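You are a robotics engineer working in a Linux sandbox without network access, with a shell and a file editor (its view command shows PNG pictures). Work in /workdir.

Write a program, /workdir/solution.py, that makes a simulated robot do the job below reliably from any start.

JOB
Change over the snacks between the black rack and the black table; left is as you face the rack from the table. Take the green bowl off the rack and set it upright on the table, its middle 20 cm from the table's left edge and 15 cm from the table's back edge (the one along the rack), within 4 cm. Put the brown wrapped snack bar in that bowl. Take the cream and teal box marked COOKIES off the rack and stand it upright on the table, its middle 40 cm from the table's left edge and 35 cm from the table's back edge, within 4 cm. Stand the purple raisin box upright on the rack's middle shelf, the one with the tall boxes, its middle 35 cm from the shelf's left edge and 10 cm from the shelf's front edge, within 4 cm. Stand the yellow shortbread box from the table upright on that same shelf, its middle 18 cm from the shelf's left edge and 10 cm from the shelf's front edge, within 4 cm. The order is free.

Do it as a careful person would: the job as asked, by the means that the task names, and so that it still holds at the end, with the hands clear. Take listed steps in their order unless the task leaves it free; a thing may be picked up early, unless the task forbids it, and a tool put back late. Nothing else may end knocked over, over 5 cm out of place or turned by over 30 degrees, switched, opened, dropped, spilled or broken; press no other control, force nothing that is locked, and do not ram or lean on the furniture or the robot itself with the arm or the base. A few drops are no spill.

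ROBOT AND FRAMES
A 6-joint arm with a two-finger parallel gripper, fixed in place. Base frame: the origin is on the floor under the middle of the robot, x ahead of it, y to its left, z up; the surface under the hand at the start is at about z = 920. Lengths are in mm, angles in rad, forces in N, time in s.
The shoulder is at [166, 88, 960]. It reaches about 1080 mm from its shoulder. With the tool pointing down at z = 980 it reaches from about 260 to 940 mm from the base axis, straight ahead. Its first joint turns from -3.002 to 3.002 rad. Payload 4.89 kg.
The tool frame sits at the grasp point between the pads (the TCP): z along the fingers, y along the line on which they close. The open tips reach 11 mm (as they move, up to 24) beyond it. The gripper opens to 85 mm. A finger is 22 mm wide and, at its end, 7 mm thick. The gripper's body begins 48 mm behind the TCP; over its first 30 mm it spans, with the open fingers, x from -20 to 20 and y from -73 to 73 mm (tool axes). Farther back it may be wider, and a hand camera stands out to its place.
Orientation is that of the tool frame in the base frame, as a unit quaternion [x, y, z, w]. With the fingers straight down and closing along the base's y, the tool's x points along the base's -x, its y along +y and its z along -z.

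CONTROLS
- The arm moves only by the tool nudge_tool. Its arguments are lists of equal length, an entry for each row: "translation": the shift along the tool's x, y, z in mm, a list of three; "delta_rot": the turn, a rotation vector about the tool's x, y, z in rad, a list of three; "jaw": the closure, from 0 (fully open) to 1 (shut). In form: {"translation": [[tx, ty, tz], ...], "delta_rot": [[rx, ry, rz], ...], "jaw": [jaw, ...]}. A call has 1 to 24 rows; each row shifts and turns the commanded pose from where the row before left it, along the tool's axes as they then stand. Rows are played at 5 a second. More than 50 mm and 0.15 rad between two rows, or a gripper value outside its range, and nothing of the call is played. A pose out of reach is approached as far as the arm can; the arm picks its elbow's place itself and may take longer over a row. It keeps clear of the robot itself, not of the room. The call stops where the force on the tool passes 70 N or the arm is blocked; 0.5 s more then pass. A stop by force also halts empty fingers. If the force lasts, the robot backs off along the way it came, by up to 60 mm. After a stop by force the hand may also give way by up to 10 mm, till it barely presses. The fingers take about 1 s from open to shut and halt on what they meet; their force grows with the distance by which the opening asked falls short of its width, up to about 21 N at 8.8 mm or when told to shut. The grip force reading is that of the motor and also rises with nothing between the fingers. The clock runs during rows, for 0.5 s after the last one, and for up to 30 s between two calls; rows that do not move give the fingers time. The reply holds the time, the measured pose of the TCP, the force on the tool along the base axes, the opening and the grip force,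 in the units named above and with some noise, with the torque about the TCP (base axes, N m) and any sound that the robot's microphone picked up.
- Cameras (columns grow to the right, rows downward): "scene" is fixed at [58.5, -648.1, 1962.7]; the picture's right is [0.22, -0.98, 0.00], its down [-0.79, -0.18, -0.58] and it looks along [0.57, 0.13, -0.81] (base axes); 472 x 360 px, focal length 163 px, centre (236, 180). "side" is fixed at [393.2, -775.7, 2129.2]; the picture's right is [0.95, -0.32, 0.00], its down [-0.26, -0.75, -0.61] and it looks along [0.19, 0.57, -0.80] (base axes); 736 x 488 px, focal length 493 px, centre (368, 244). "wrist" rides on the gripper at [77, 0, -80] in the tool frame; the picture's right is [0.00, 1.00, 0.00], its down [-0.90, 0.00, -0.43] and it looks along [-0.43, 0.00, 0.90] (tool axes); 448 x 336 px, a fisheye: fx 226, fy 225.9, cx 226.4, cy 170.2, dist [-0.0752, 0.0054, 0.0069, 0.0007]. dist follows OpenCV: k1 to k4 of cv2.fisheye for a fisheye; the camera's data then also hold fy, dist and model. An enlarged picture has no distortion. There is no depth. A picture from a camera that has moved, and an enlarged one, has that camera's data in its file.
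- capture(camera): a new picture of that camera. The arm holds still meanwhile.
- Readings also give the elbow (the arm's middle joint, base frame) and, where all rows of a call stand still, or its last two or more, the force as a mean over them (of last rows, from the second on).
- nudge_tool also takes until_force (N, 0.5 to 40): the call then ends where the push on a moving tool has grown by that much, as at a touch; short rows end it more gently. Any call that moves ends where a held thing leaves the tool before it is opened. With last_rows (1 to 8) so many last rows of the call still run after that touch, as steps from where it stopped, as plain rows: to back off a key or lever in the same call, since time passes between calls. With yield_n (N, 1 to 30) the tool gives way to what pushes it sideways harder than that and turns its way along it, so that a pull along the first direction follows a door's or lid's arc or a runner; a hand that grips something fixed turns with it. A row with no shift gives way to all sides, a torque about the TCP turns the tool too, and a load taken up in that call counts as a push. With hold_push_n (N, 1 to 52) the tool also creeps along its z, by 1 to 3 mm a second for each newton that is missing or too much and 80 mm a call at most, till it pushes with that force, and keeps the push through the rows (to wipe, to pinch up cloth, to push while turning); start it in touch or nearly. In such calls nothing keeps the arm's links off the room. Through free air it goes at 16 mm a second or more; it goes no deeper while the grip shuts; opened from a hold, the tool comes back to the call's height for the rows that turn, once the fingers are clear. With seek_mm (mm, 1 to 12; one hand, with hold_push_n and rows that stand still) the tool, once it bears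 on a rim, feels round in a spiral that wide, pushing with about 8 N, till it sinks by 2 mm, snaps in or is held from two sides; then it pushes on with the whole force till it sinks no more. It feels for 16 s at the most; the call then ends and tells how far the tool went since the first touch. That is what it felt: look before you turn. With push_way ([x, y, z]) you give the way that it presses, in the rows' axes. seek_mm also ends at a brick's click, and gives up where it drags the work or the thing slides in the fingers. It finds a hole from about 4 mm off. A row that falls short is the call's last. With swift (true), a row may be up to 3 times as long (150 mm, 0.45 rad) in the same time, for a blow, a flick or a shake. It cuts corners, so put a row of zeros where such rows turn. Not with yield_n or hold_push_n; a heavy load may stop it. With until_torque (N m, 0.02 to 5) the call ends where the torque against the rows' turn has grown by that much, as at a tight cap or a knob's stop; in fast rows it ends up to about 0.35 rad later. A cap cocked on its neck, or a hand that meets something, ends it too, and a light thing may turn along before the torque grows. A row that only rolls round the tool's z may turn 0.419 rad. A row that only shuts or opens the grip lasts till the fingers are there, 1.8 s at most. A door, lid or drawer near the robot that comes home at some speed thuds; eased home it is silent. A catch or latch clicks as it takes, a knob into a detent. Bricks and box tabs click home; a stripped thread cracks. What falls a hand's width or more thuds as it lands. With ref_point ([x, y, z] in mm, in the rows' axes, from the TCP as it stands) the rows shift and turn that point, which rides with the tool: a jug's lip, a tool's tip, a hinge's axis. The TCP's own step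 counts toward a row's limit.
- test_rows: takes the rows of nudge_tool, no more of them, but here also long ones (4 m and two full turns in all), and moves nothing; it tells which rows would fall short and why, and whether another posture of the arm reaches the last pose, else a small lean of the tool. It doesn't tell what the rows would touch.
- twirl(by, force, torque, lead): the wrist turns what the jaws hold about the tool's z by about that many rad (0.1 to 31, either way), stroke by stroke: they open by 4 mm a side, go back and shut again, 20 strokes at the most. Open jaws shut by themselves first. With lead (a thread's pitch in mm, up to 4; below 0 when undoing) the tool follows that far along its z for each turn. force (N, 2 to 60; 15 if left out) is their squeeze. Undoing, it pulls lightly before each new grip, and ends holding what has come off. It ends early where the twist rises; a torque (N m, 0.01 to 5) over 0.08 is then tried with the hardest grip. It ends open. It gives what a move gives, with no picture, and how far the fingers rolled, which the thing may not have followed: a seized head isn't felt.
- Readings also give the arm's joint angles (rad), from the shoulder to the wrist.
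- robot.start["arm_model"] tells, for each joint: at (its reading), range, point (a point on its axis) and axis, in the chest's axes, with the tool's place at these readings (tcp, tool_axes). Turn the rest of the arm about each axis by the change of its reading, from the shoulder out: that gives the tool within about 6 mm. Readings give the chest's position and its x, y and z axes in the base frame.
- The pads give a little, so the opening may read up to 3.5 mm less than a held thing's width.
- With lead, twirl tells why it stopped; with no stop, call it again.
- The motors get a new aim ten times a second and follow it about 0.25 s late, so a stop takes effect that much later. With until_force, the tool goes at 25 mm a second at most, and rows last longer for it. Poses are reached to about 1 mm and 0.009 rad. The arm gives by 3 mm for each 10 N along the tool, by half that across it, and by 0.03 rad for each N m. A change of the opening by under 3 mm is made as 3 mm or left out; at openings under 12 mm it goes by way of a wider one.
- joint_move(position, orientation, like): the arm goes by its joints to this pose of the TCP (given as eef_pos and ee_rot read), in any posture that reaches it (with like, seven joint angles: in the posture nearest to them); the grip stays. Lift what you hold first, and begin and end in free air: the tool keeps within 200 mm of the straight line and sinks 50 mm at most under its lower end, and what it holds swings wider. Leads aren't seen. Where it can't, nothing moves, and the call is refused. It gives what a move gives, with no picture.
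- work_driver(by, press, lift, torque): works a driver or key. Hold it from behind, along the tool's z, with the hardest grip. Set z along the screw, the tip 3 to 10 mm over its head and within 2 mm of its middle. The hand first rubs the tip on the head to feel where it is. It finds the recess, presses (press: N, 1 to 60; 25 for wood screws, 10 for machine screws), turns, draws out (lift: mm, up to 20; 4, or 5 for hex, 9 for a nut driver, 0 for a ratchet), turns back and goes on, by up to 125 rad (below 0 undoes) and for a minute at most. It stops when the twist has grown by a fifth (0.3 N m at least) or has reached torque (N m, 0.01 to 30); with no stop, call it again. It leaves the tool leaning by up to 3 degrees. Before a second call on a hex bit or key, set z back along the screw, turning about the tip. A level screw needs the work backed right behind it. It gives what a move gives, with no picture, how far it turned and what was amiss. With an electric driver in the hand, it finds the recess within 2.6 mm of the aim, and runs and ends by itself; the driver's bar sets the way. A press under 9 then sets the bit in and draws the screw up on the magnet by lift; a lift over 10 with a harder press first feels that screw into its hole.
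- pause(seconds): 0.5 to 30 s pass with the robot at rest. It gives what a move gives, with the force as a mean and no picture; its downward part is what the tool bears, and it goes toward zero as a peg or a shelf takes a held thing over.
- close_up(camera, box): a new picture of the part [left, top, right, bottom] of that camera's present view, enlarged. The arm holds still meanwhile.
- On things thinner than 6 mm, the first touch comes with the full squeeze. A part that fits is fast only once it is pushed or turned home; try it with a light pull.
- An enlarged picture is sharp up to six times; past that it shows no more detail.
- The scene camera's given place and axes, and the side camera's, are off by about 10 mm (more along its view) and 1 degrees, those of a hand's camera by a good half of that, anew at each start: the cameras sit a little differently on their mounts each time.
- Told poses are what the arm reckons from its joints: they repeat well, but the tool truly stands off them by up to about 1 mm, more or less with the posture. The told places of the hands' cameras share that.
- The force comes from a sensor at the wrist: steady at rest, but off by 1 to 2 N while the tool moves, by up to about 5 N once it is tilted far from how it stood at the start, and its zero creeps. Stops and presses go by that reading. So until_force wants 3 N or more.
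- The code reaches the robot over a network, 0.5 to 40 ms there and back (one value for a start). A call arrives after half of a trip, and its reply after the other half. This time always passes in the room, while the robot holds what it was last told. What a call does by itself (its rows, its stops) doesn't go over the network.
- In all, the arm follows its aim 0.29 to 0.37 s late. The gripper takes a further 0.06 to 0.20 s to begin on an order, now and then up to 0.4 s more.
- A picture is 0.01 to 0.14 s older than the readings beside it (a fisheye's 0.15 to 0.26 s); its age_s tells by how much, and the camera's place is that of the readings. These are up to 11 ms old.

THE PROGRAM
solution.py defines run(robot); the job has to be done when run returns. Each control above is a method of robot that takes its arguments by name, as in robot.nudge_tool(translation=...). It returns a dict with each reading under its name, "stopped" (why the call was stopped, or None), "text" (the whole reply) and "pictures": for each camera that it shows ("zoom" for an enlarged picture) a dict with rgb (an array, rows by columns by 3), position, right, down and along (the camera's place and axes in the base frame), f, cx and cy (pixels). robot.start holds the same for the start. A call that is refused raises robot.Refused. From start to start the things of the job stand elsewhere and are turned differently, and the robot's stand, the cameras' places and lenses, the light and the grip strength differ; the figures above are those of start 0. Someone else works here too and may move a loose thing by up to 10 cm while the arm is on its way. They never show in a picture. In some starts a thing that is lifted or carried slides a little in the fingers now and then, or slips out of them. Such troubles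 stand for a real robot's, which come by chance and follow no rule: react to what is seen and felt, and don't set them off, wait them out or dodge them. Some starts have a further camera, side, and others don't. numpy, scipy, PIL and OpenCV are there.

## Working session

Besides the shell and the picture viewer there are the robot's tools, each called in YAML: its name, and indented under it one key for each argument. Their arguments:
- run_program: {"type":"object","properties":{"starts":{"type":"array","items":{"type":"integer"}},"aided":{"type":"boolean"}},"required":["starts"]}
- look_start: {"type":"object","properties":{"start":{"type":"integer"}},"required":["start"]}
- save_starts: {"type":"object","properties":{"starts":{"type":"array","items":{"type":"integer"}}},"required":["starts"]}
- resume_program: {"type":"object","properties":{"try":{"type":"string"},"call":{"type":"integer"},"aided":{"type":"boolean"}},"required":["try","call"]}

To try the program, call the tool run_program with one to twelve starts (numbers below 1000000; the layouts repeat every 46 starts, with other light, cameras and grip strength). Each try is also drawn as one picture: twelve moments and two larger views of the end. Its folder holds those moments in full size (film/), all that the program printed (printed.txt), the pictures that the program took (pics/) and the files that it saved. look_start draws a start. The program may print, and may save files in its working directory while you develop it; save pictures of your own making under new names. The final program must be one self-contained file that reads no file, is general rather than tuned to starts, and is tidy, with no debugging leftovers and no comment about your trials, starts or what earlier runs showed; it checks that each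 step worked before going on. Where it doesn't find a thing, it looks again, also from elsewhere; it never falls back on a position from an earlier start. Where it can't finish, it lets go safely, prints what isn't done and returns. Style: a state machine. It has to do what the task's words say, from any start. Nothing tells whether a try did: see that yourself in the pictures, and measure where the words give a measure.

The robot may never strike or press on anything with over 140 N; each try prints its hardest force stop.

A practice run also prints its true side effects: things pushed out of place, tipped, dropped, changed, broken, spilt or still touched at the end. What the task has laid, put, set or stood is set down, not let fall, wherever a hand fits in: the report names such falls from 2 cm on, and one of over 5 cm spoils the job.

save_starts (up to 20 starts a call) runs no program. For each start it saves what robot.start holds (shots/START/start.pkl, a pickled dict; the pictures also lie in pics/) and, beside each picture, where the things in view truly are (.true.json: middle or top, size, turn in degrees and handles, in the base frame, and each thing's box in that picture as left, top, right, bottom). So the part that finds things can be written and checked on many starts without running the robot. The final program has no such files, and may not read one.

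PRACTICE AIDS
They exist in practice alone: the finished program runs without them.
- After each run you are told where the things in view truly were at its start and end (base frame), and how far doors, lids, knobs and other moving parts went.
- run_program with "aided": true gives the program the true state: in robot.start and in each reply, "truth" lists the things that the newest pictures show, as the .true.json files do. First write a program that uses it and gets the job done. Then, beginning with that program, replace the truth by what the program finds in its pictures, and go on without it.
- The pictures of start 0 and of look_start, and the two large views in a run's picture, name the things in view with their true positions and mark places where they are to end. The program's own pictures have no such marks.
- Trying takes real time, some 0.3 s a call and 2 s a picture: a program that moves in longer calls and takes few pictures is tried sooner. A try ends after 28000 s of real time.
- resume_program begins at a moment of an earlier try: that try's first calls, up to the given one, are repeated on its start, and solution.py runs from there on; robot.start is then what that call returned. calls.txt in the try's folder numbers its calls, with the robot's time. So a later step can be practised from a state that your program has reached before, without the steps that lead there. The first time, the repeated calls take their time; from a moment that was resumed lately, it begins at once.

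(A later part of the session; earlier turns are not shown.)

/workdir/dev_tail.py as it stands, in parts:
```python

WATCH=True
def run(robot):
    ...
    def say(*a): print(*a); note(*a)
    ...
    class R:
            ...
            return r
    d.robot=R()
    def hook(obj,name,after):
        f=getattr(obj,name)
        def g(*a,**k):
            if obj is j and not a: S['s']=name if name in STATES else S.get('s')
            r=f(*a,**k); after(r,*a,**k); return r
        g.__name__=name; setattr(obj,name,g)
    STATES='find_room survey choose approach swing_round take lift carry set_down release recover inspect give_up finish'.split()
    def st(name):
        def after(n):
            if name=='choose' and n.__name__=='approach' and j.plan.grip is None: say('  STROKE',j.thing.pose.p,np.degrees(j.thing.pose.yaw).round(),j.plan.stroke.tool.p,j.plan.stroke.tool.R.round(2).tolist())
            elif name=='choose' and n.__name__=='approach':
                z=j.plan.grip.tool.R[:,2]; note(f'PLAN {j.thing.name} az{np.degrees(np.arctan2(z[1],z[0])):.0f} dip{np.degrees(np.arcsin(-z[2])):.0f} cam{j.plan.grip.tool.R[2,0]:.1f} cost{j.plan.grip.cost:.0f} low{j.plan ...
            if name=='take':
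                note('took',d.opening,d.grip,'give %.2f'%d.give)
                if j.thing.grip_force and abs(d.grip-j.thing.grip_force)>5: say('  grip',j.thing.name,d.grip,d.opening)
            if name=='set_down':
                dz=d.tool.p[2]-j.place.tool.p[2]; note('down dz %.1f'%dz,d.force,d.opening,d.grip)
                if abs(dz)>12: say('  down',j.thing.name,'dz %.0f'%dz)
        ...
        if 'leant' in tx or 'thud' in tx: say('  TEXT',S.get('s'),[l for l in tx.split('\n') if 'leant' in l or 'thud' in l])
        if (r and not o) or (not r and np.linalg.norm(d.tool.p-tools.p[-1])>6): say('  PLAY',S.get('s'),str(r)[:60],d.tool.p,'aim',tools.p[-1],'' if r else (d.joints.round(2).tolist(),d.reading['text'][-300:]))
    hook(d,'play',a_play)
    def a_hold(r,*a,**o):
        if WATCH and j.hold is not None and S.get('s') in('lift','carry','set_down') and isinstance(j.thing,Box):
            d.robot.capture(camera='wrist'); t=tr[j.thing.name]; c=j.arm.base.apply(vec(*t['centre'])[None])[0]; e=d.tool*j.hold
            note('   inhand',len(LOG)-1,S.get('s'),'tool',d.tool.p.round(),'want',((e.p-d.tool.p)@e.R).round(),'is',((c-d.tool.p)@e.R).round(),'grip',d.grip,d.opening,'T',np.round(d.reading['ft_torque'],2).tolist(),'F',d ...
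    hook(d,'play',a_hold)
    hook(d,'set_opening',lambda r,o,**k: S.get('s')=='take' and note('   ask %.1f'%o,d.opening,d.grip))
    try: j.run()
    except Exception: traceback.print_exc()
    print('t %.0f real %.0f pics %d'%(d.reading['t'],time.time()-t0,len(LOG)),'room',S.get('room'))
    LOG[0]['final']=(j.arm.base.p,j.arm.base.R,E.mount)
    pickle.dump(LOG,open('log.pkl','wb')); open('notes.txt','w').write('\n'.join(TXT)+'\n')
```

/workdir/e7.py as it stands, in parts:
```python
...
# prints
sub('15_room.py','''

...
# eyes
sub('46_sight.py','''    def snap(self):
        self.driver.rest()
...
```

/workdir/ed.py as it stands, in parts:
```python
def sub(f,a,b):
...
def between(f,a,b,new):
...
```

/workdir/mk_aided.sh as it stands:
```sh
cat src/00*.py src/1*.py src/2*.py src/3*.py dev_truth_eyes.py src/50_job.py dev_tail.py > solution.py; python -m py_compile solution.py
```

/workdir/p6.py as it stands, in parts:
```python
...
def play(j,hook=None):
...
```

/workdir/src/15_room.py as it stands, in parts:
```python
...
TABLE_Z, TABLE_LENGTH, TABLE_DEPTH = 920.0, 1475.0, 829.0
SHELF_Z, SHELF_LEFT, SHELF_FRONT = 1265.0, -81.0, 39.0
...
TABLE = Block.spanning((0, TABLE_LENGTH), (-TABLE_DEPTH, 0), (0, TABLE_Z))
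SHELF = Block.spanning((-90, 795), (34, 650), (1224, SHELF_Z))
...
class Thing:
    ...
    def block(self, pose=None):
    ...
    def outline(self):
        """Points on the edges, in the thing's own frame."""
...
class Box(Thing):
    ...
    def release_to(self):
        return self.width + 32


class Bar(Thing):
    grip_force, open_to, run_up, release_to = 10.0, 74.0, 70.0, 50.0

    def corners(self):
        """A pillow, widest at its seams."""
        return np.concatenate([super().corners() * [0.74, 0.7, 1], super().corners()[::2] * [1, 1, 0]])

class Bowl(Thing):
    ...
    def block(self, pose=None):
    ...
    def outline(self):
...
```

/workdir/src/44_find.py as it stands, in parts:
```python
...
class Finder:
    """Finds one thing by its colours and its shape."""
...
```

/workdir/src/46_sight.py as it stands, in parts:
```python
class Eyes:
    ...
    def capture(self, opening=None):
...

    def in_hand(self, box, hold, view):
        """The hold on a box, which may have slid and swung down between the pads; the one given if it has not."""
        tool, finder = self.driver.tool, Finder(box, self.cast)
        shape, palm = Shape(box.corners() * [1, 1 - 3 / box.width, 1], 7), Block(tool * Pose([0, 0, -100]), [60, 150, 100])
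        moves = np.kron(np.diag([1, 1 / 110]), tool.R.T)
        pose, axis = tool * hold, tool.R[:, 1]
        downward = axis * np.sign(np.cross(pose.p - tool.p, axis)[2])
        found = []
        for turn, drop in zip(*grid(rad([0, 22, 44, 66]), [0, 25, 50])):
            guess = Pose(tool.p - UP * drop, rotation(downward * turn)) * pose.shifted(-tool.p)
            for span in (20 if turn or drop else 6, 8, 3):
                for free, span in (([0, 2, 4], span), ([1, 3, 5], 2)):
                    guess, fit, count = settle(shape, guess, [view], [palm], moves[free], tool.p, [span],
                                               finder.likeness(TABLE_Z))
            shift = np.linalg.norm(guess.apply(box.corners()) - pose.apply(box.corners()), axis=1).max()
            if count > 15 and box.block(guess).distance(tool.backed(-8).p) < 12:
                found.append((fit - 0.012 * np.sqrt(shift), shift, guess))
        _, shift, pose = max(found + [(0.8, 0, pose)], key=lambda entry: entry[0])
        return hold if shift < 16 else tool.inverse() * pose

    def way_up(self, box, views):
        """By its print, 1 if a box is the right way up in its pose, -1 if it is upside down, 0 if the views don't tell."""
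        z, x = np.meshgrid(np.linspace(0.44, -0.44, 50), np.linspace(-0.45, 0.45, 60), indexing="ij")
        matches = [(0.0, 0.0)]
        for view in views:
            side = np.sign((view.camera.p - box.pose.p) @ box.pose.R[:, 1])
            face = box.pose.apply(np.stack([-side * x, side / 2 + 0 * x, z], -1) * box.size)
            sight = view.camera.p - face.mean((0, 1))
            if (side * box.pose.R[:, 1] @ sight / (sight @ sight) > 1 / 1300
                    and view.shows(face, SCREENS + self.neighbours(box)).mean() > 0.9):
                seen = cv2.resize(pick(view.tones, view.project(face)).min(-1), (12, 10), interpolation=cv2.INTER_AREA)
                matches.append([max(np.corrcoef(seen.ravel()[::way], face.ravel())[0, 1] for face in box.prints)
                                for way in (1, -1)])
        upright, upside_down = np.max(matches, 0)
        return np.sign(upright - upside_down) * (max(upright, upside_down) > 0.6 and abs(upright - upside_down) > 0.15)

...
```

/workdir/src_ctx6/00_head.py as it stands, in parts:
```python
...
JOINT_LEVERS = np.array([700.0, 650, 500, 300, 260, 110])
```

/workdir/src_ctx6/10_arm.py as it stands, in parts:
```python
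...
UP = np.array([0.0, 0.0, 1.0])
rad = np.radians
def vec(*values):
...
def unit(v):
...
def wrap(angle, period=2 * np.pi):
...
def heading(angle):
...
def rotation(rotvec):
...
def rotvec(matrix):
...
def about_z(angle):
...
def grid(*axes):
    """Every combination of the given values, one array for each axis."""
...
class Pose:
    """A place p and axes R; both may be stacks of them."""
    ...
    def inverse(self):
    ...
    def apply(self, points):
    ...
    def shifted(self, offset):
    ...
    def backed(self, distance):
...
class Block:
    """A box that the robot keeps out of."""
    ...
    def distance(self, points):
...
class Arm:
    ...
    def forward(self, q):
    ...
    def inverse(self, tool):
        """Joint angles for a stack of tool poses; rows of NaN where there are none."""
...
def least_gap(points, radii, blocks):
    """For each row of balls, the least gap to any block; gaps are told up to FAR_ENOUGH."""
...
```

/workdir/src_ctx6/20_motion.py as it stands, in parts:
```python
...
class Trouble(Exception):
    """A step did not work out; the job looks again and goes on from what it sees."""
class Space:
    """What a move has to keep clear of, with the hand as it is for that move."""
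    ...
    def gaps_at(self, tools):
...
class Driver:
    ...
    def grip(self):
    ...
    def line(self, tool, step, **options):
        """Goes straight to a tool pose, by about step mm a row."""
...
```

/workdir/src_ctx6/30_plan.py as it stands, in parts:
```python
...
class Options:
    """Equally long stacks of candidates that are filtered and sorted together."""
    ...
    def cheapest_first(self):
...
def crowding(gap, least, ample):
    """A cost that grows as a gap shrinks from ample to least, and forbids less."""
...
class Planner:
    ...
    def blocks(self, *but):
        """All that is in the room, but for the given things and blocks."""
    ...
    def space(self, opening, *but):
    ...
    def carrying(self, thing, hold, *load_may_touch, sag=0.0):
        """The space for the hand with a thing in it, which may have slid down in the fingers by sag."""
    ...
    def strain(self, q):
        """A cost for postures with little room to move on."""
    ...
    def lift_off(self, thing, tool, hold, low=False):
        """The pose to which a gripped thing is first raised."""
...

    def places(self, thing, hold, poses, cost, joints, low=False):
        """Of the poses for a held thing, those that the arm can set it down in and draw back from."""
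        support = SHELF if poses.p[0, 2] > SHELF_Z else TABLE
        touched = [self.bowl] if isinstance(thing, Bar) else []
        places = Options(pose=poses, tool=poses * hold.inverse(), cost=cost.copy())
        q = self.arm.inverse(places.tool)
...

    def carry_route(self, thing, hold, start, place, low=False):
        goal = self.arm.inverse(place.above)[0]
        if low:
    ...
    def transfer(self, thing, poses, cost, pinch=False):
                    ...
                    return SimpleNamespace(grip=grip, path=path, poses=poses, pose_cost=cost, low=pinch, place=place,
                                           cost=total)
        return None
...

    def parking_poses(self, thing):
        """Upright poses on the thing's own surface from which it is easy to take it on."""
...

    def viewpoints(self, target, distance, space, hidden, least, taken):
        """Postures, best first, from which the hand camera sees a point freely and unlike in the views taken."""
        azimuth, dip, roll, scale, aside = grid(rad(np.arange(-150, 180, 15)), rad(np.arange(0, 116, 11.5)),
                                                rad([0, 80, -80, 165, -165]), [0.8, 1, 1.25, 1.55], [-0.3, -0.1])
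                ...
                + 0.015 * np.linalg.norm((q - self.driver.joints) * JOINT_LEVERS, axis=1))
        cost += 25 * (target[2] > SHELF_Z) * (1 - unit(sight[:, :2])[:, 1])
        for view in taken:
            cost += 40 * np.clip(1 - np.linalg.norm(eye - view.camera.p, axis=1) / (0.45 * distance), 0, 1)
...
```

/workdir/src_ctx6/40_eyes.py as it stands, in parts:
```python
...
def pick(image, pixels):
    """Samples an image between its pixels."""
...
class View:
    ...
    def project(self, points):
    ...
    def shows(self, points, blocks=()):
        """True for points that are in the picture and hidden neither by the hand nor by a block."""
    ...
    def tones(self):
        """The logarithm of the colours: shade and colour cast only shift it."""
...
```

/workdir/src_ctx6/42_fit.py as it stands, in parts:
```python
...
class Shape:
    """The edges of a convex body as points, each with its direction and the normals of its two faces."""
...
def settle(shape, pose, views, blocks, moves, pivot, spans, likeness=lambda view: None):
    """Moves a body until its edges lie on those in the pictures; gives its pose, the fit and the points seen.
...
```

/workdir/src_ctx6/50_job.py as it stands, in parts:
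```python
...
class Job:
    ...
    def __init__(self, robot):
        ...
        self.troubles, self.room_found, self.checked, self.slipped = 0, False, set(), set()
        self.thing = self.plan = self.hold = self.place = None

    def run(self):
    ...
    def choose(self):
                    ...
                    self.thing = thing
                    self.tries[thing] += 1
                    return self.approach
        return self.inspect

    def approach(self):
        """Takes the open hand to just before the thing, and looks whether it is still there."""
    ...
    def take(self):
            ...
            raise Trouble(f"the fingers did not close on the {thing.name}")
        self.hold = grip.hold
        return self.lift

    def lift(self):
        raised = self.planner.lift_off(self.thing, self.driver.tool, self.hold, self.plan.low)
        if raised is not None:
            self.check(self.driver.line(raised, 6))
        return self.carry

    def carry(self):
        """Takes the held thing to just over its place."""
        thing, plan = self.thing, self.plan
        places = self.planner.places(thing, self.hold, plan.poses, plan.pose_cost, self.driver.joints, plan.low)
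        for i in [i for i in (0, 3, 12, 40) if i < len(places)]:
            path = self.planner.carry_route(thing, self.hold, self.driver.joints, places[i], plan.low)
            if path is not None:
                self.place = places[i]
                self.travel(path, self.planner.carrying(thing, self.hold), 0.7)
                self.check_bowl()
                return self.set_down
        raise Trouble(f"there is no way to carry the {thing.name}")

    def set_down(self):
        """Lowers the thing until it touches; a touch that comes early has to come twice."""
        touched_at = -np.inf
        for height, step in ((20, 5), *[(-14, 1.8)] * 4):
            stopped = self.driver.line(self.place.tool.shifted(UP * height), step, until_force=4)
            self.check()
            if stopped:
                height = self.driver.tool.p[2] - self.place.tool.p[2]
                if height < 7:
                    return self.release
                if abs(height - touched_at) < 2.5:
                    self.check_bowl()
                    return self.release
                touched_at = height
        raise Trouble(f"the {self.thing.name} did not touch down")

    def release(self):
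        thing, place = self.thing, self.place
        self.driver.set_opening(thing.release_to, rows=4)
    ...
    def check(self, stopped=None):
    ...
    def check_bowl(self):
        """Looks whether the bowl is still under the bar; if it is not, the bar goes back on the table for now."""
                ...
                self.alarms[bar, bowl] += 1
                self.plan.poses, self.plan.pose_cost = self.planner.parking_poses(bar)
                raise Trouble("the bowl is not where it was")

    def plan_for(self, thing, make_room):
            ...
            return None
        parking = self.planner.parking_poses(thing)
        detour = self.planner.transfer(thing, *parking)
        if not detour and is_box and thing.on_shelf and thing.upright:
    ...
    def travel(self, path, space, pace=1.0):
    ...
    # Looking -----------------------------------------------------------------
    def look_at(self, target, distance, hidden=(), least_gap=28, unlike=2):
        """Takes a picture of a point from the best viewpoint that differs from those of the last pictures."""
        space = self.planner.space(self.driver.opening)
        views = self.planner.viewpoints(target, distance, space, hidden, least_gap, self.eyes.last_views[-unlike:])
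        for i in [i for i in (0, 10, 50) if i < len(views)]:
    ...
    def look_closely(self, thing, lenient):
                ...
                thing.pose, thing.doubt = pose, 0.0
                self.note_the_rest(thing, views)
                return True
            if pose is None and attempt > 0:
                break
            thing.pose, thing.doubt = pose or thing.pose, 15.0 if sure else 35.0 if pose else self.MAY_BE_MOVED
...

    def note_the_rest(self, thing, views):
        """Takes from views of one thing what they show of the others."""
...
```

```bash
cd /workdir && cat > e8.py <<'E'
from ed import *
between('46_sight.py','    def in_hand(self','    def way_up(','''    def in_hand(self, box, hold, before, view):
        """The hold on a box that may have slid and swung down between the pads since an earlier view of it."""
        tool, likeness = self.driver.tool, Finder(box, self.cast).likeness(TABLE_Z)
        shape, palm = Shape(box.corners() * [1, 1 - 3 / box.width, 1], 7), Block(tool * Pose([0, 0, -100]), [60, 150, 100])
        pose, axis = tool * hold, tool.R[:, 1]
        faces, normals = box.narrow_faces()

        def looks(view, pose):
            points = pose.apply(faces)
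            facing = (unit(view.camera.p - points) * (normals @ pose.R.T)).sum(1) > 0.2
            return pick(cv2.GaussianBlur(view.tones.min(-1), (0, 0), 2), view.project(points)), facing & view.shows(points)

        old, was_shown = looks(before, before.camera * view.camera.inverse() * pose)
        moves, found = np.kron(np.diag([1, 1 / 110]), tool.R.T), []
        for turn, drop in zip(*grid(rad([0, 22, 44, 66]) * np.sign(np.cross(pose.p - tool.p, axis)[2]), [0, 25, 50])):
            guess = Pose(tool.p - UP * drop, rotation(axis * turn)) * pose.shifted(-tool.p)
            for span in (20 if turn or drop else 6, 8, 3):
                for free, span in (([0, 2, 4], span), ([1, 3, 5], 2)):
                    guess, fit, count = settle(shape, guess, [view], [palm], moves[free], tool.p, [span], likeness)
            for option in [guess] if found else [pose, guess]:
                new, shown = looks(view, option)
                both = shown & was_shown
                alike = np.corrcoef(old[both], new[both])[0, 1] if both.sum() > 40 else 0.2
                if not found or (count > 15 and box.block(option).distance(tool.backed(-8).p) < 12):
                    found.append((fit + 0.4 * alike, option))
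        best = max(found, key=lambda entry: entry[0])[1]
        shift = np.linalg.norm(best.apply(box.corners()) - pose.apply(box.corners()), axis=1).max()
        return hold if shift < 16 else tool.inverse() * best

''')
sub('15_room.py','''        return self.width + 32
''','''        return self.width + 32

    def narrow_faces(self):
        """Points on the four narrow faces, and their normals."""
        points = np.stack(grid(np.linspace(-1, 1, 60), np.linspace(-0.7, 0.7, 9), np.linspace(-1, 1, 60)), 1)
        normals = np.trunc(points)
        keep = np.abs(normals).sum(1) == 1
        return points[keep] * self.size / 2, normals[keep]
''')
# planner
between('30_plan.py','    def places(self','    def carry_route(','''    def places(self, thing, hold, poses, cost, joints, low=False, swung=None):
        """Of the poses for a held thing, those that the arm can set it down in and draw back from.

        A thing that hangs in a swung hold first touches with its lowest edge, and is then rolled into the given hold.
        """
        support, swung = SHELF if poses.p[0, 2] > SHELF_Z else TABLE, swung or hold
        touched = [self.bowl] if isinstance(thing, Bar) else []
        places = Options(pose=poses, tool=poses * hold.inverse(), cost=cost.copy())
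        q = self.arm.inverse(places.tool)
        places.cost += self.strain(q) + 0.008 * np.linalg.norm((q - joints) * JOINT_LEVERS, axis=1)
        places = places.cheapest_first()
        opening = thing.release_to
        down = Space(self.arm, self.blocks(thing, *touched), opening, hold.apply(thing.outline()),
                     self.blocks(thing, support, *touched))
        places.cost += crowding(down.gaps_at(places.tool), 6, 24)
        places = places.cheapest_first()
        corners = (places.tool * swung).apply(thing.corners())
        lowest = np.arange(len(places)), np.argmin(corners[..., 2], 1)
        places.edge = places.pose.apply(thing.corners())[lowest]
        places.touch = places.tool.shifted(places.edge - corners[lowest])
        rises = vec(10) if low else vec(90, 52, 26) if support is TABLE and isinstance(thing, Box) else vec(52, 40, 26)
        raised = self.carrying(thing, swung, support)
        costs = [crowding(raised.gaps_at(places.touch.shifted(UP * rise)), 7, 20) + 8 * i for i, rise in enumerate(rises)]
        places.above = places.touch.shifted(np.outer(rises[np.argmin(costs, 0)], UP))
        places.cost += np.min(costs, 0)
        way_out = places.tool.R[..., 2] * [1, 1, 0.3 if support is SHELF and not isinstance(thing, Bowl) else 1]
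        places.after = places.tool.shifted(-unit(way_out) * 70)
        places.cost += crowding(self.space(opening, thing).gaps_at(places.after), 7, 20)
        return places.cheapest_first()

''')
between('30_plan.py','    def parking_poses(','    def viewpoints(','''    def parking_poses(self, thing, top):
        """Poses on a top from which it is easy to take the thing on; one that is not upright may be stood on an end."""
        if top == SHELF_Z:
            x, y, turn = grid(np.arange(300, 520, 35), [135, 160], rad(np.arange(0, 360, 10)))
        else:
            x, y, turn = grid(np.arange(200, 620, 80), np.arange(-600, -140, 90), rad(np.arange(0, 360, 20)))
        places = np.stack([x, y, 0 * x + top], 1)
        offset = places - self.arm.pivot
        bearing = np.arctan2(offset[:, 1], offset[:, 0])
        facing = wrap(turn - (rad(72) if top == SHELF_Z else bearing), np.pi)
        cost = 0.03 * np.degrees(facing) ** 2 + 0.1 * np.abs(np.hypot(offset[:, 0], offset[:, 1]) - 650)
        cost += 0.03 * np.linalg.norm((places - thing.pose.p)[:, :2], axis=1)
        if top == TABLE_Z:
            hand = places[:, None] - heading(bearing + facing)[:, None] * vec(130, 230)[:, None] + np.outer([100, 140], UP)
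            cost += crowding(least_gap(hand, 50, self.blocks(thing, TABLE)), -40, 50) * 2
            for other in self.things:
                if other is not thing and other.goal is not None and other.goal[2] == top:
                    cost[np.linalg.norm(places - other.goal, axis=1) < 190] = np.inf
        pitch, index = grid([0] if thing.upright else [0, np.pi / 2, -np.pi / 2], np.argsort(cost)[:250])
        index = index.astype(int)
        axes = about_z(turn[index]) @ rotation(np.outer(pitch, [0, 1, 0]))
        top_away = (axes[..., 2] * heading(bearing[index])).sum(1)
        poses = Pose(places[index] + np.outer(np.abs(axes[:, 2]) @ thing.size / 2, UP), axes)
        return poses, cost[index] + 50 * np.abs(pitch) + 20 * top_away

''')
sub('30_plan.py','''    def viewpoints(self, target, distance, space, hidden, least, taken):
        """Postures, best first, from which the hand camera sees a point freely and unlike in the views taken."""
''','''    def viewpoints(self, target, distance, space, hidden, least, taken, side=None):
        """Postures, best first, from which the hand camera sees a point freely and unlike in the views taken."""
''')
sub('30_plan.py','''        cost += 25 * (target[2] > SHELF_Z) * (1 - unit(sight[:, :2])[:, 1])
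''','''        cost += 25 * (target[2] > SHELF_Z) * (1 - unit(sight[:, :2])[:, 1]) + (0 if side is None else 90 * sight @ side)
''')
sub('30_plan.py','''                                           cost=total)''','''                                           cost=total, troubles=0)''')
# job
sub('50_job.py','''        self.thing = self.plan = self.hold = self.place = None
''','''        self.thing = self.plan = self.hold = self.hold_view = self.place = None
''')
between('50_job.py','        self.hold = grip.hold\n','    def release(self)','''        self.hold = grip.hold
        self.hold_view = self.eyes.capture() if isinstance(thing, Box) and not self.plan.low else None
        return self.lift

    def lift(self):
        raised = self.planner.lift_off(self.thing, self.driver.tool, self.hold, self.plan.low)
        if raised is not None:
            self.check(self.driver.line(raised, 6))
        self.has_shifted()
        return self.carry

    def carry(self):
        """Takes the held thing to just over its place, with a look at it before the last stretch and after it."""
        thing, plan, joints = self.thing, self.plan, self.driver.joints
        unswung = Pose(np.zeros(3), plan.grip.hold.R @ self.hold.R.T) * self.hold
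        places = self.planner.places(thing, unswung, plan.poses, plan.pose_cost, joints, plan.low, self.hold)
        for i in [i for i in (0, 3, 12, 40) if i < len(places)]:
            path = self.planner.carry_route(thing, self.hold, joints, places[i], plan.low)
            if path is not None:
                self.place = places[i]
                far = np.flatnonzero(np.linalg.norm(self.arm.forward(path).p - self.place.above.p, axis=1) > 200)
                for leg in [path[:far[-1] + 1], path[far[-1]:]] if self.hold_view and len(far) > 8 else [path]:
                    self.travel(leg, self.planner.carrying(thing, self.hold), 0.7)
                    if self.has_shifted():
                        return self.carry
                self.check_bowl()
                return self.roll_upright if np.linalg.norm(self.place.touch.p - self.place.tool.p) > 22 else self.set_down
        raise Trouble(f"there is no way to carry the {thing.name}")

    def roll_upright(self):
        """Stands a box that has swung down in the fingers on its lowest edge, and rolls it back over that edge."""
        place, driver, shares = self.place, self.driver, np.linspace(0, 1, 13)[1:, None]
        driver.line(place.touch.shifted(-UP * 8), 4, until_force=4)
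        self.check()
        turns = rotation(shares * rotvec(place.pose.R @ (place.touch * self.hold).R.T))
        arc = place.edge + turns @ (place.touch.p - place.edge) + (1 - shares) * (driver.tool.p - place.touch.p)
        driver.play(Pose(arc + shares * UP * 12, np.tile(place.tool.R, (len(arc), 1, 1))), until_force=15)
        self.hold = place.tool.inverse() * place.pose
        return self.set_down

    def set_down(self):
        """Lowers the thing until it touches; a touch that comes early has to come twice, with the thing standing flat."""
        touched_at = -np.inf
        for height, step in ((20, 5), (-14, 1.8), (-14, 1.8), (-40, 1.8), (-70, 1.8)):
            stopped = self.driver.line(self.place.tool.shifted(UP * height), step, until_force=4)
            self.check()
            if stopped:
                height = self.driver.tool.p[2] - self.place.tool.p[2]
                if height < 7:
                    return self.release
                if abs(height - touched_at) < 2.5:
                    self.check_bowl()
                    self.has_shifted()
                    tipped = self.place.pose.R @ (self.driver.tool * self.hold).R.T
                    return self.lift if Pose(np.zeros(3), tipped).tilt > rad(12) else self.release
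                touched_at = height
        raise Trouble(f"the {self.thing.name} did not touch down")

''')
sub('50_job.py','''            self.tries[thing] += 1
            if self.tries[thing] == self.TRIES_EACH - 2:
                self.plan.poses, self.plan.pose_cost = self.planner.parking_poses(thing)
            return self.lift if self.tries[thing] <= self.TRIES_EACH else self.give_up
''','''            self.plan.troubles += 1
            if self.plan.troubles > 1:
                self.divert(thing.top if self.plan.low or self.plan.troubles > 3 else TABLE_Z)
            return self.lift if self.plan.troubles < 6 else self.give_up
''')
sub('50_job.py','''                self.plan.poses, self.plan.pose_cost = self.planner.parking_poses(bar)
                raise Trouble("the bowl is not where it was")
''','''                self.divert(TABLE_Z)
                raise Trouble("the bowl is not where it was")

    def has_shifted(self):
        """Looks whether a held box has slid or swung in the fingers, and notes how it now hangs."""
        if self.hold_view is None:
            return False
        view = self.eyes.capture()
        self.check()
        hold = self.eyes.in_hand(self.thing, self.hold, self.hold_view, view)
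        if hold is self.hold:
            return False
        print(f"The {self.thing.name} has shifted in the fingers.")
        self.alarms[self.hold_view] += 1
        self.hold, self.hold_view = hold, view
        return True

    def divert(self, top):
        """Changes the plan: the held thing is to be put aside on a top."""
        self.plan.poses, self.plan.pose_cost = self.planner.parking_poses(self.thing, top)
''')
sub('50_job.py','''        self.alarms[self.hold_view] += 1
        self.hold, self.hold_view = hold, view
''','''        self.plan.shifts += 1
        self.hold, self.hold_view = hold, view if self.plan.shifts < 8 else None
''')
sub('30_plan.py','cost=total, troubles=0)','cost=total, troubles=0, shifts=0)')
sub('50_job.py','''        parking = self.planner.parking_poses(thing)
''','''        parking = self.planner.parking_poses(thing, thing.top)
''')
sub('50_job.py','''    def look_at(self, target, distance, hidden=(), least_gap=28, unlike=2):''','''    def look_at(self, target, distance, hidden=(), least_gap=28, unlike=2, side=None):''')
sub('50_job.py','''self.eyes.last_views[-unlike:])''','''self.eyes.last_views[-unlike:], side)''')
sub('50_job.py','''                self.note_the_rest(thing, views)
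''','''                self.note_the_rest(thing, views)
                if isinstance(thing, Box) and (thing in self.slipped or not thing.upright):
                    self.find_way_up(thing, views)
''')
sub('50_job.py','''    def note_the_rest(self''','''    def find_way_up(self, box, views):
        """Tells the top of a fallen box from its bottom by its print, looking at either broad face if need be."""
        normal = box.pose.R[:, 1] * np.sign((self.arm.pivot + UP * 500 - box.pose.p) @ box.pose.R[:, 1])
        for side in (normal, -normal, normal):
            if not self.eyes.way_up(box, views):
                views = views + [self.look_at(box.pose.p, 280, [box], side=side)]
        if self.eyes.way_up(box, views) < 0:
            box.pose = box.pose * Pose(np.zeros(3), rotation([0, np.pi, 0]))
        self.slipped.add(box)

    def note_the_rest(self''')
E
python e8.py && python - <<'E'
s=open('/workdir/dev_tail.py').read()
s=s.replace("WATCH=True","WEAK={}").replace("take lift carry set_down","take lift carry roll_upright set_down")
i=s.index("    def a_hold"); j=s.index("    hook(d,'set_opening'")
s=s[:i]+'''    def a_hand(r,box,hold,before,view):
        e=d.tool*r; t=tr.get(box.name); ex=''
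        if t: c=j.arm.base.apply(vec(*t['centre'])[None])[0]; ex=('err',((e.p-c)@d.tool.R).round(),'true tilt',t.get('tilt',0))
        LOG[-1]['before']=[i for i,l in enumerate(LOG) if i and l['pic']['rgb'] is not None and np.array_equal(l['pic']['rgb'],before.rgb)][0]
        (note if r is hold and (not t or np.linalg.norm(e.p-c)<12) else say)('   inhand',len(LOG)-1,S.get('s'),'same' if r is hold else (r.p-hold.p).round(),'tilt %.0f'%np.degrees(e.tilt),*ex)
    hook(E,'in_hand',a_hand)
    hook(E,'way_up',lambda r,box,views: say('  way_up',len(LOG)-1,box.name,len(views),r,'tilt %.0f'%np.degrees(box.pose.tilt)))
    for t in j.things: t.grip_force=WEAK.get(t.name,t.grip_force)
'''+s[j:]
s=s.replace("            if name=='take':","            if name=='roll_upright': say('  rolled',(j.place.touch.p-j.place.tool.p).round(),'left',(d.tool.p-j.place.tool.p).round(),d.force,d.reading['stopped'] and d.reading['stopped'][:50])\n            if name=='take':")
open('/workdir/dev_tail.py','w').write(s)
E
sed -i "s/^WEAK=.*/WEAK={'cookie box':7.,'shortbread box':5.5,'raisin box':7.}/" dev_tail.py; sh mk.sh; cat p6.py; python p6.py '[0,1]'
```

```text
from offl import *
def mkjob(i):
    j=Job(FakeRobot(i%46)); base=true_room(i).inverse(); j.arm.stand_in(base); tr=offl_things(i%46)
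    for t in j.things: r=tr[TN.get(t.name,t.name)]; t.pose=base*Pose(r['centre'],about_z(rad(r['yaw'])))
    j.update=lambda *a: None
    q=FOLDED.copy(); q[0]=max(-j.arm.base.yaw-.2,-1.3); setq(j.driver,q); return j
from tab import things as offl_things
def play(j,hook=None):
    s=''; t0=time.time()
    for n in range(14):
        if j.choose().__name__!='approach': break
        t,p=j.thing,j.plan
        if hook and hook(j): s+=f' <{t.name[:3]} moved>'; continue
        if p.grip is None:
            k=p.stroke; sg=np.sign(np.cross(k.tool.p-t.pose.p,k.pull)[2]); piv=t.pose.p+unit((t.pose.p-k.tool.p)*[1,1,0])*30
            t.pose=Pose(piv+unit(k.pull)*10,about_z(sg*rad(28)))*t.pose.shifted(-piv); setq(j.driver,j.arm.inverse(k.before.shifted(k.pull))[0])
            s+=f' [STROKE {k.cost:.0f} {desc(k.tool)} h{k.tool.p[2]-SHELF_Z:.0f}]'; continue
        sk=np.degrees(wrap(np.arctan2(p.grip.tool.R[1,1],p.grip.tool.R[0,1])-t.pose.yaw-np.pi/2,np.pi))
        x=(f' sk{sk:.0f}' if 'bowl' not in t.name and abs(sk)>1 else '')+f' d{np.degrees(np.arcsin(-p.grip.tool.R[2,2])):.0f}' +(f' h{p.place.above.p[2]-p.place.tool.p[2]:.0f}' if p.place.pose.p[2]>1200 else '')+(f' D{t.pose.p[2]+t.size[2]/2-p.grip.tool.p[2]:.0f}' if 'box' in t.name else '')
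        t.pose=p.place.pose; setq(j.driver,j.arm.inverse(p.place.after)[0])
        tag='PINCH' if p.low else '' if j.is_done(t) else 'PARK'
        s+=f" [{t.name[:3]}{tag} {p.cost:.0f}{x}]"
    und=[t.name for t in j.things if not j.is_done(t)]
    return s+(f' STUCK {und}' if und else '')+f' {time.time()-t0:.0f}s'
if __name__=='__main__':
    for i in eval(sys.argv[1]): print(f'{i}:'+play(mkjob(i)),flush=True)
0: [gre 14 d62] [coo 36 sk8 d27 D50] [sho 33 sk8 d30 h52 D40] [rai 12 d21 h52 D50] [sna 6 d90] 9s
1: [gre 43 d42] [cooPINCH 70 sk-38 d20 h10 D79] [coo 33 d12 D50] [sho 33 sk8 d30 h52 D40] [sna 6 d90] [raiPARK 35 d70 D30] [rai 20 d30 h40 D40] 9s
```

run_program:
  starts: [1023,105,111,0,2,4]
  aided: true

```text
start 1023: the program ran to its end; ended at 612 s after 275 calls; force stops 0; side effects: none; picture: runs/053_start1023/film.png
truly, at the start (base frame, mm): bowl middle [856.0, -32.0, 1290.0], turned 59.0 degrees; black table top [780.0, -729.0, 920.0], turned -45.0 degrees; cookie box middle [995.0, -155.0, 1327.0], turned 165.0 degrees; raisin box middle [479.0, -349.0, 987.0], turned -140.0 degrees; rack's box shelf top [1048.0, 82.0, 1265.0], turned -45.0 degrees; shortbread box middle [725.0, -530.0, 957.0], turned 67.0 degrees; snack bar middle [844.0, -292.0, 931.0], turned -158.0 degrees
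truly, at the end (base frame, mm): bowl middle [590.0, -156.0, 945.0], turned 179.0 degrees; black table top [780.0, -729.0, 920.0], turned -45.0 degrees; cookie box middle [587.0, -442.0, 982.0], turned -165.0 degrees; raisin box middle [837.0, -5.0, 1332.0], turned -145.0 degrees; rack's box shelf top [1048.0, 82.0, 1265.0], turned -45.0 degrees; shortbread box middle [718.0, 114.0, 1302.0], turned -125.0 degrees; snack bar middle [581.0, -152.0, 959.0], turned 165.0 degrees; mug middle [860.0, -126.0, 1614.0], turned -98.0 degrees; bowl middle [982.0, -233.0, 1602.0], turned -45.0 degrees
truly, parts that move: pastry box flap turns from 0 (shut) to 170 (open) degrees: -0 at the start, -0 to -0 on the way, -0 at the end
   inhand 20 lift [10.  0.  4.] tilt 10 err [ 5. -0.  4.] true tilt 3
The cookie box has shifted in the fingers.
   inhand 21 carry [21. -1. -4.] tilt 31 err [ 1. -0.  0.] true tilt 30
The cookie box has shifted in the fingers.
  TEXT carry ['heard: thud']
  PLAY carry stopped in row 13: the held thing left the tool; the command [ 396.3 -351.8 1154.3] aim [ 396.6 -352.3 1153.7] 
carry: the cookie box has left the fingers
  way_up 25 cookie box 2 0.0 tilt 0
  way_up 26 cookie box 3 1.0 tilt 0
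  way_up 26 cookie box 3 1.0 tilt 0
  way_up 26 cookie box 3 1.0 tilt 0
   inhand 37 lift [7. 0. 7.] tilt 11 err [-2. -0.  0.] true tilt 12
The shortbread box has shifted in the fingers.
  rolled [-3. 12. 24.] left [-0.  0. 12.] [-1.5  0.4  0.6] None
All done.
t 612 real 595 pics 66 room [ 2.6 -1.9 -0. ]

start 105: the program ran to its end; ended at 680 s after 316 calls; force stops 0; side effects: none; picture: runs/053_start105/film.png
truly, at the start (base frame, mm): bowl middle [837.0, 5.0, 1290.0], turned 37.0 degrees; black table top [815.0, -694.0, 920.0], turned -45.0 degrees; cookie box middle [1069.0, -79.0, 1327.0], turned 28.0 degrees; raisin box middle [565.0, -303.0, 987.0], turned 39.0 degrees; rack's box shelf top [1083.0, 118.0, 1265.0], turned -45.0 degrees; shortbread box middle [830.0, -398.0, 957.0], turned 164.0 degrees; snack bar middle [906.0, -244.0, 931.0], turned -49.0 degrees
truly, at the end (base frame, mm): bowl middle [621.0, -128.0, 945.0], turned 161.0 degrees; black table top [815.0, -694.0, 920.0], turned -45.0 degrees; cookie box middle [620.0, -409.0, 982.0], turned 45.0 degrees; raisin box middle [876.0, 30.0, 1332.0], turned 44.0 degrees; rack's box shelf top [1083.0, 118.0, 1265.0], turned -45.0 degrees; shortbread box middle [750.0, 144.0, 1302.0], turned -135.0 degrees; snack bar middle [613.0, -125.0, 959.0], turned 165.0 degrees; mug middle [896.0, -90.0, 1614.0], turned -98.0 degrees; bowl middle [1018.0, -197.0, 1602.0], turned -45.0 degrees
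truly, parts that move: pastry box flap turns from 0 (shut) to 170 (open) degrees: -0 at the start, -0 to -0 on the way, -0 at the end; left table drawer slides from 0 (shut) to 330 (open) mm: 0 at the start, 0 to 0 on the way, 0 at the end
   inhand 20 lift [-38.   1.  -5.] tilt 5 err [ 2. -1. -6.] true tilt 5
The cookie box has shifted in the fingers.
  TEXT carry ['heard: thud']
  PLAY carry stopped in row 15: the held thing left the tool; the command [ 404.6 -388.8 1126. ] aim [ 405.2 -389.1 1126.3] 
carry: the cookie box has left the fingers
  way_up 25 cookie box 2 0.0 tilt 0
  way_up 26 cookie box 3 1.0 tilt 0
  way_up 26 cookie box 3 1.0 tilt 0
  way_up 26 cookie box 3 1.0 tilt 0
  PLAY take stopped in row 3: the held thing left the tool; the commande [ 312.1 -582.8  974.3] aim [ 312.5 -582.9  975.3] 
   inhand 65 lift [ 1. -1.  9.] tilt 6 err [3. 0. 7.] true tilt 1
The shortbread box has shifted in the fingers.
All done.
t 680 real 626 pics 76 room [2.4 0.3 0.1]

start 111: the program ran to its end; ended at 1121 s after 538 calls; force stops 0; side effects: none; picture: runs/053_start111/film.png
truly, at the start (base frame, mm): bowl middle [802.0, -49.0, 1290.0], turned -82.0 degrees; black table top [745.0, -764.0, 920.0], turned -45.0 degrees; cookie box middle [968.0, -205.0, 1327.0], turned -5.0 degrees; raisin box middle [448.0, -362.0, 987.0], turned -125.0 degrees; rack's box shelf top [1012.0, 47.0, 1265.0], turned -45.0 degrees; shortbread box middle [725.0, -532.0, 957.0], turned 12.0 degrees; snack bar middle [815.0, -398.0, 931.0], turned -42.0 degrees
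truly, at the end (base frame, mm): bowl middle [554.0, -195.0, 945.0], turned 39.0 degrees; black table top [745.0, -764.0, 920.0], turned -45.0 degrees; cookie box middle [550.0, -483.0, 982.0], turned 45.0 degrees; raisin box middle [806.0, -42.0, 1332.0], turned -145.0 degrees; rack's box shelf top [1012.0, 47.0, 1265.0], turned -45.0 degrees; shortbread box middle [685.0, 78.0, 1302.0], turned 45.0 degrees; snack bar middle [546.0, -192.0, 959.0], turned 165.0 degrees; mug middle [825.0, -161.0, 1614.0], turned -98.0 degrees; bowl middle [947.0, -268.0, 1602.0], turned -45.0 degrees; kettle corn box middle [1081.0, -326.0, 1345.0], turned 41.0 degrees
truly, parts that move: pastry box flap turns from 0 (shut) to 170 (open) degrees: -0 at the start, -0 to -0 on the way, -0 at the end; left table drawer slides from 0 (shut) to 330 (open) mm: 0 at the start, 0 to 0 on the way, 0 at the end
lt 0
The shortbread box has shifted in the fingers.
  down shortbread box dz 13
   inhand 73 lift [12.  2.  7.] tilt 18 err [-4.  4. -5.] true tilt 24
The shortbread box has shifted in the fingers.
   inhand 74 carry [13. -2.  7.] tilt 34 err [-1.  1. -0.] true tilt 35
The shortbread box has shifted in the fingers.
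carry: there is no way to carry the shortbread box
carry: there is no way to carry the shortbread box
   inhand 77 carry [8. 1. 3.] tilt 46 err [-1.  3.  1.] true tilt 47
The shortbread box has shifted in the fingers.
  rolled [ 67. -24.  81.] left [ 1. -0. 14.] [ 4.  -1.6  6.2] None
   inhand 79 set_down [17.  1.  5.] tilt 2 err [ 3.  4. -0.] true tilt 0
The shortbread box has shifted in the fingers.
  down shortbread box dz 14
   inhand 85 carry [19.  2. 12.] tilt 27 err [1. 3. 0.] true tilt 27
The shortbread box has shifted in the fingers.
carry: there is no way to carry the shortbread box
carry: there is no way to carry the shortbread box
  rolled [ 36. -14.  55.] left [ 1.  1. 11.] [ 2.  -1.1  0.1] None
   inhand 90 set_down [14. -1. 11.] tilt 7 err [5. 2. 7.] true tilt 0
The shortbread box has shifted in the fingers.
   inhand 95 lift [10.  1.  6.] tilt 15 err [ 0.  3. -2.] true tilt 17
The shortbread box has shifted in the fingers.
   inhand 96 carry [ 9. -2.  5.] tilt 27 err [ 0.  0. -1.] true tilt 27
The shortbread box has shifted in the fingers.
carry: there is no way to carry the shortbread box
carry: there is no way to carry the shortbread box
  TEXT carry ['heard: thud']
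  PLAY carry stopped in row 10: the held thing left the tool; the command [ 360.7 -566.  1142.3] aim [ 342.9 -592.6 1115.9] 
carry: the shortbread box has left the fingers
  way_up 103 shortbread box 2 0.0 tilt 0
  way_up 104 shortbread box 3 1.0 tilt 0
  way_up 104 shortbread box 3 1.0 tilt 0
  way_up 104 shortbread box 3 1.0 tilt 0
   inhand 107 lift [11.  1.  7.] tilt 16 err [-1.  3. -2.] true tilt 17
The shortbread box has shifted in the fingers.
   inhand 109 carry [11.  0.  5.] tilt 29 err [3. 2. 1.] true tilt 26
The shortbread box has shifted in the fingers.
carry: there is no way to carry the shortbread box
carry: there is no way to carry the shortbread box
  rolled [ 38. -17.  56.] left [-0.  0. 13.] [ 1.8 -0.6  0.2] None
   inhand 120 carry [8. 1. 6.] tilt 17 err [ 1.  2. -1.] true tilt 17
The shortbread box has shifted in the fingers.
  rolled [ 2. 16. 30.] left [-0.  0. 12.] [ 0.3 -0.4 -0.8] None
All done.
t 1121 real 1130 pics 130 room [ 0.8 -2.3 -0.1]

start 0: the program ran to its end; ended at 1206 s after 535 calls; force stops 0; side effects: none; picture: runs/053_start0/film.png
truly, at the start (base frame, mm): bowl middle [742.0, -39.0, 1290.0], turned 131.0 degrees; black table top [709.0, -729.0, 920.0], turned -45.0 degrees; cookie box middle [948.0, -120.0, 1327.0], turned 121.0 degrees; raisin box middle [422.0, -276.0, 987.0], turned -146.0 degrees; rack's box shelf top [977.0, 83.0, 1265.0], turned -45.0 degrees; shortbread box middle [680.0, -490.0, 957.0], turned -156.0 degrees; snack bar middle [716.0, -251.0, 931.0], turned 6.0 degrees; mug middle [790.0, -126.0, 1614.0], turned -98.0 degrees
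truly, at the end (base frame, mm): bowl middle [516.0, -164.0, 945.0], turned -125.0 degrees; black table top [709.0, -729.0, 920.0], turned -45.0 degrees; cookie box middle [516.0, -444.0, 982.0], turned -105.0 degrees; raisin box middle [770.0, -6.0, 1332.0], turned -135.0 degrees; rack's box shelf top [977.0, 83.0, 1265.0], turned -45.0 degrees; shortbread box middle [650.0, 113.0, 1302.0], turned -145.0 degrees; snack bar middle [507.0, -160.0, 958.0], turned -15.0 degrees; mug middle [790.0, -126.0, 1614.0], turned -98.0 degrees; bowl middle [912.0, -232.0, 1602.0], turned -45.0 degrees
truly, parts that move: pastry box flap turns from 0 (shut) to 170 (open) degrees: -0 at the start, -0 to -0 on the way, -0 at the end; left table drawer slides from 0 (shut) to 330 (open) mm: 0 at the start, 0 to 0 on the way, 0 at the end
ie box is not where it was.
  follow 28 cookie box None err [-0.8  0.9  0.2]
   inhand 31 carry [33.  7.  6.] tilt 6 err [-7.  7.  5.] true tilt 45
The cookie box has shifted in the fingers.
   inhand 32 carry [ 55.   1. -23.] tilt 31 err [ 47.   8. -18.] true tilt 45
The cookie box has shifted in the fingers.
   inhand 33 carry same tilt 31 err [ 46.   7. -18.] true tilt 46
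  rolled [-40. -75.  49.] left [-1.  1. 16.] [-0.1  1.9  6.1] None
   inhand 34 set_down [ 38.   2. -26.] tilt 38 err [ 57.   4. -16.] true tilt 41
The cookie box has shifted in the fingers.
  down cookie box dz 17
   inhand 35 lift same tilt 38 err [ 55.   3. -15.] true tilt 44
   inhand 36 carry [13. -0. -5.] tilt 46 err [ 65.   3. -19.] true tilt 47
The cookie box has shifted in the fingers.
   inhand 37 carry same tilt 46 err [ 65.   3. -19.] true tilt 48
  rolled [-21. 140.  68.] left [-0. -1. 15.] [ 0.9 -0.1  5.8] None
   inhand 38 set_down same tilt 0 err [10.  1. 32.] true tilt 44
  down cookie box dz 15
   inhand 79 lift [5. 1. 9.] tilt 12 err [-5.  2.  1.] true tilt 17
The shortbread box has shifted in the fingers.
   inhand 81 carry [10. -2.  3.] tilt 20 err [ 4. -1.  2.] true tilt 17
The shortbread box has shifted in the fingers.
carry: there is no way to carry the shortbread box
carry: there is no way to carry the shortbread box
  rolled [26. -7. 43.] left [ 0.  0. 11.] [ 1.3  0.4 -0.2] None
   inhand 90 lift [ 8. -0. 10.] tilt 15 err [-4.  0.  2.] true tilt 17
The shortbread box has shifted in the fingers.
   inhand 92 carry [ 9. -1.  1.] tilt 22 err [ 5. -0.  2.] true tilt 17
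The shortbread box has shifted in the fingers.
carry: there is no way to carry the shortbread box
carry: there is no way to carry the shortbread box
   inhand 95 carry [-8. -1.  0.] tilt 16 err [-3. -1.  3.] true tilt 17
The shortbread box has shifted in the fingers.
  rolled [19. -2. 34.] left [ 0. -1. 12.] [ 0.9  0.1 -0.1] None
   inhand 101 lift [ 8.  1. 10.] tilt 16 err [-2.  1.  2.] true tilt 16
The shortbread box has shifted in the fingers.
   inhand 103 carry [ 8. -1.  1.] tilt 21 err [ 5. -0.  3.] true tilt 16
The shortbread box has shifted in the fingers.
carry: there is no way to carry the shortbread box
carry: there is no way to carry the shortbread box
   inhand 106 carry [-8.  0. -0.] tilt 16 err [-3.  0.  3.] true tilt 18
The shortbread box has shifted in the fingers.
  rolled [18. -5. 33.] left [ 0. -1. 11.] [1.2 0.4 0. ] None
All done.
t 1206 real 1173 pics 123 room [-0.6  0.2  0.1]

start 2: the program ran to its end; ended at 634 s after 288 calls; force stops 0; side effects: none; picture: runs/053_start2/film.png
truly, at the start (base frame, mm): bowl middle [822.0, -92.0, 1290.0], turned -45.0 degrees; black table top [745.0, -764.0, 920.0], turned -45.0 degrees; cookie box middle [903.0, -246.0, 1327.0], turned -50.0 degrees; raisin box middle [496.0, -336.0, 987.0], turned -141.0 degrees; rack's box shelf top [1012.0, 47.0, 1265.0], turned -45.0 degrees; shortbread box middle [759.0, -481.0, 957.0], turned -38.0 degrees; snack bar middle [694.0, -229.0, 931.0], turned 36.0 degrees
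truly, at the end (base frame, mm): bowl middle [554.0, -197.0, 945.0], turned 88.0 degrees; black table top [745.0, -764.0, 920.0], turned -45.0 degrees; cookie box middle [551.0, -481.0, 982.0], turned 5.0 degrees; raisin box middle [807.0, -40.0, 1332.0], turned -144.0 degrees; rack's box shelf top [1012.0, 47.0, 1265.0], turned -45.0 degrees; shortbread box middle [685.0, 76.0, 1302.0], turned 46.0 degrees; snack bar middle [546.0, -197.0, 959.0], turned 0.0 degrees; mug middle [825.0, -161.0, 1614.0], turned -98.0 degrees; bowl middle [947.0, -268.0, 1602.0], turned -45.0 degrees
   inhand 21 carry [10.  2.  6.] tilt 14 err [-4.  3.  1.] true tilt 18
The cookie box has shifted in the fingers.
  rolled [17. 14. 35.] left [ 0.  1. 12.] [ 2.3 -2.  -2.7] None
   inhand 58 carry [7. 3. 7.] tilt 13 err [1. 2. 0.] true tilt 12
The shortbread box has shifted in the fingers.
  rolled [ 4. 14. 27.] left [-1.  0. 13.] [-0.6 -1.2 -1.5] None
All done.
t 634 real 611 pics 68 room [-0.9 -0.5 -0. ]

start 4: the program ran to its end; ended at 1035 s after 421 calls; force stops 0; side effects: none; picture: runs/053_start4/film.png
truly, at the start (base frame, mm): bowl middle [643.0, -546.0, 1290.0], turned 139.0 degrees; black table top [-14.0, -1017.0, 920.0], turned -90.0 degrees; cookie box middle [576.0, -779.0, 1327.0], turned 38.0 degrees; raisin box middle [53.0, -528.0, 987.0], turned -22.0 degrees; rack's box shelf top [749.0, -633.0, 1265.0], turned -90.0 degrees; shortbread box middle [127.0, -827.0, 957.0], turned 15.0 degrees; snack bar middle [377.0, -762.0, 931.0], turned -78.0 degrees
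truly, at the end (base frame, mm): bowl middle [246.0, -478.0, 945.0], turned -174.0 degrees; black table top [-14.0, -1017.0, 920.0], turned -90.0 degrees; cookie box middle [48.0, -678.0, 982.0], turned 150.0 degrees; raisin box middle [540.0, -546.0, 1332.0], turned 170.0 degrees; rack's box shelf top [749.0, -633.0, 1265.0], turned -90.0 degrees; shortbread box middle [536.0, -376.0, 1302.0], turned 40.0 degrees; snack bar middle [261.0, -477.0, 957.0], turned 179.0 degrees; mug middle [469.0, -648.0, 1614.0], turned -143.0 degrees; bowl middle [480.0, -809.0, 1602.0], turned -90.0 degrees; kettle corn box middle [534.0, -945.0, 1345.0], turned -4.0 degrees
truly, parts that move: pastry box flap turns from 0 (shut) to 170 (open) degrees: -0 at the start, -0 to -0 on the way, -0 at the end
  TEXT carry ['heard: thud']
  PLAY carry stopped in row 14: the held thing left the tool; the command [ 312.9 -158.7 1070. ] aim [ 266.  -155.8 1015.9] 
carry: the green bowl has left the fingers
  PLAY take stopped in row 3: the held thing left the tool; the commande [ 531.5  136.5 1310.4] aim [ 531.   136.4 1310.4] 
  PLAY lift stopped in row 3: the held thing left the tool; the commande [ 521.4  130.3 1320.4] aim [ 520.8  130.4 1320.5] 
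lift: the cookie box has left the fingers
  way_up 27 cookie box 2 0.0 tilt 0
  way_up 28 cookie box 3 1.0 tilt 0
  way_up 28 cookie box 3 1.0 tilt 0
  way_up 28 cookie box 3 1.0 tilt 0
  PLAY carry stopped in row 12: the held thing left the tool; the command [ 679.2 -360.9 1112.7] aim [ 654.  -463.6 1149.4] 
carry: the cookie box has left the fingers
  way_up 35 cookie box 2 1.0 tilt 0
  way_up 35 cookie box 2 1.0 tilt 0
  way_up 35 cookie box 2 1.0 tilt 0
  way_up 35 cookie box 2 1.0 tilt 0
  PLAY lift stopped in row 4: the held thing left the tool; the commande [ 679.6 -324.3 1022. ] aim [ 679.1 -324.4 1056.4] 
lift: stopped in row 4: the held thing left the tool; the commanded pose is now the measured one
   inhand 38 lift [39.  0. -2.] tilt 37 err [-1. -1. -0.] true tilt 37
The cookie box has shifted in the fingers.
  rolled [-28. -73.  72.] left [-1.  0. 12.] [-1.9  0.6 -1.6] None
set_down: the cookie box has left the fingers
  way_up 44 cookie box 2 1.0 tilt 0
  way_up 44 cookie box 2 1.0 tilt 0
  way_up 44 cookie box 2 1.0 tilt 0
  way_up 44 cookie box 2 1.0 tilt 0
  PLAY lift stopped in row 5: the held thing left the tool; the commande [ 562.7 -327.2  981.3] aim [ 562.6 -327.7 1008.4] 
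lift: stopped in row 5: the held thing left the tool; the commanded pose is now the measured one
   inhand 56 carry [-12.   1.  15.] tilt 20 err [ 1.  2. -1.] true tilt 20
The shortbread box has shifted in the fingers.
  rolled [-12.  14.  45.] left [-0.  0. 12.] [ 1.  -1.  -1.3] None
  PLAY carry stopped in row 15: the held thing left the tool; the command [ 366.8 -274.2 1299. ] aim [ 374.6 -259.8 1347.8] 
carry: stopped in row 15: the held thing left the tool; the commanded pose is now the measured one
All done.
t 1035 real 891 pics 85 room [ 1.6  1.8 -0. ]
```

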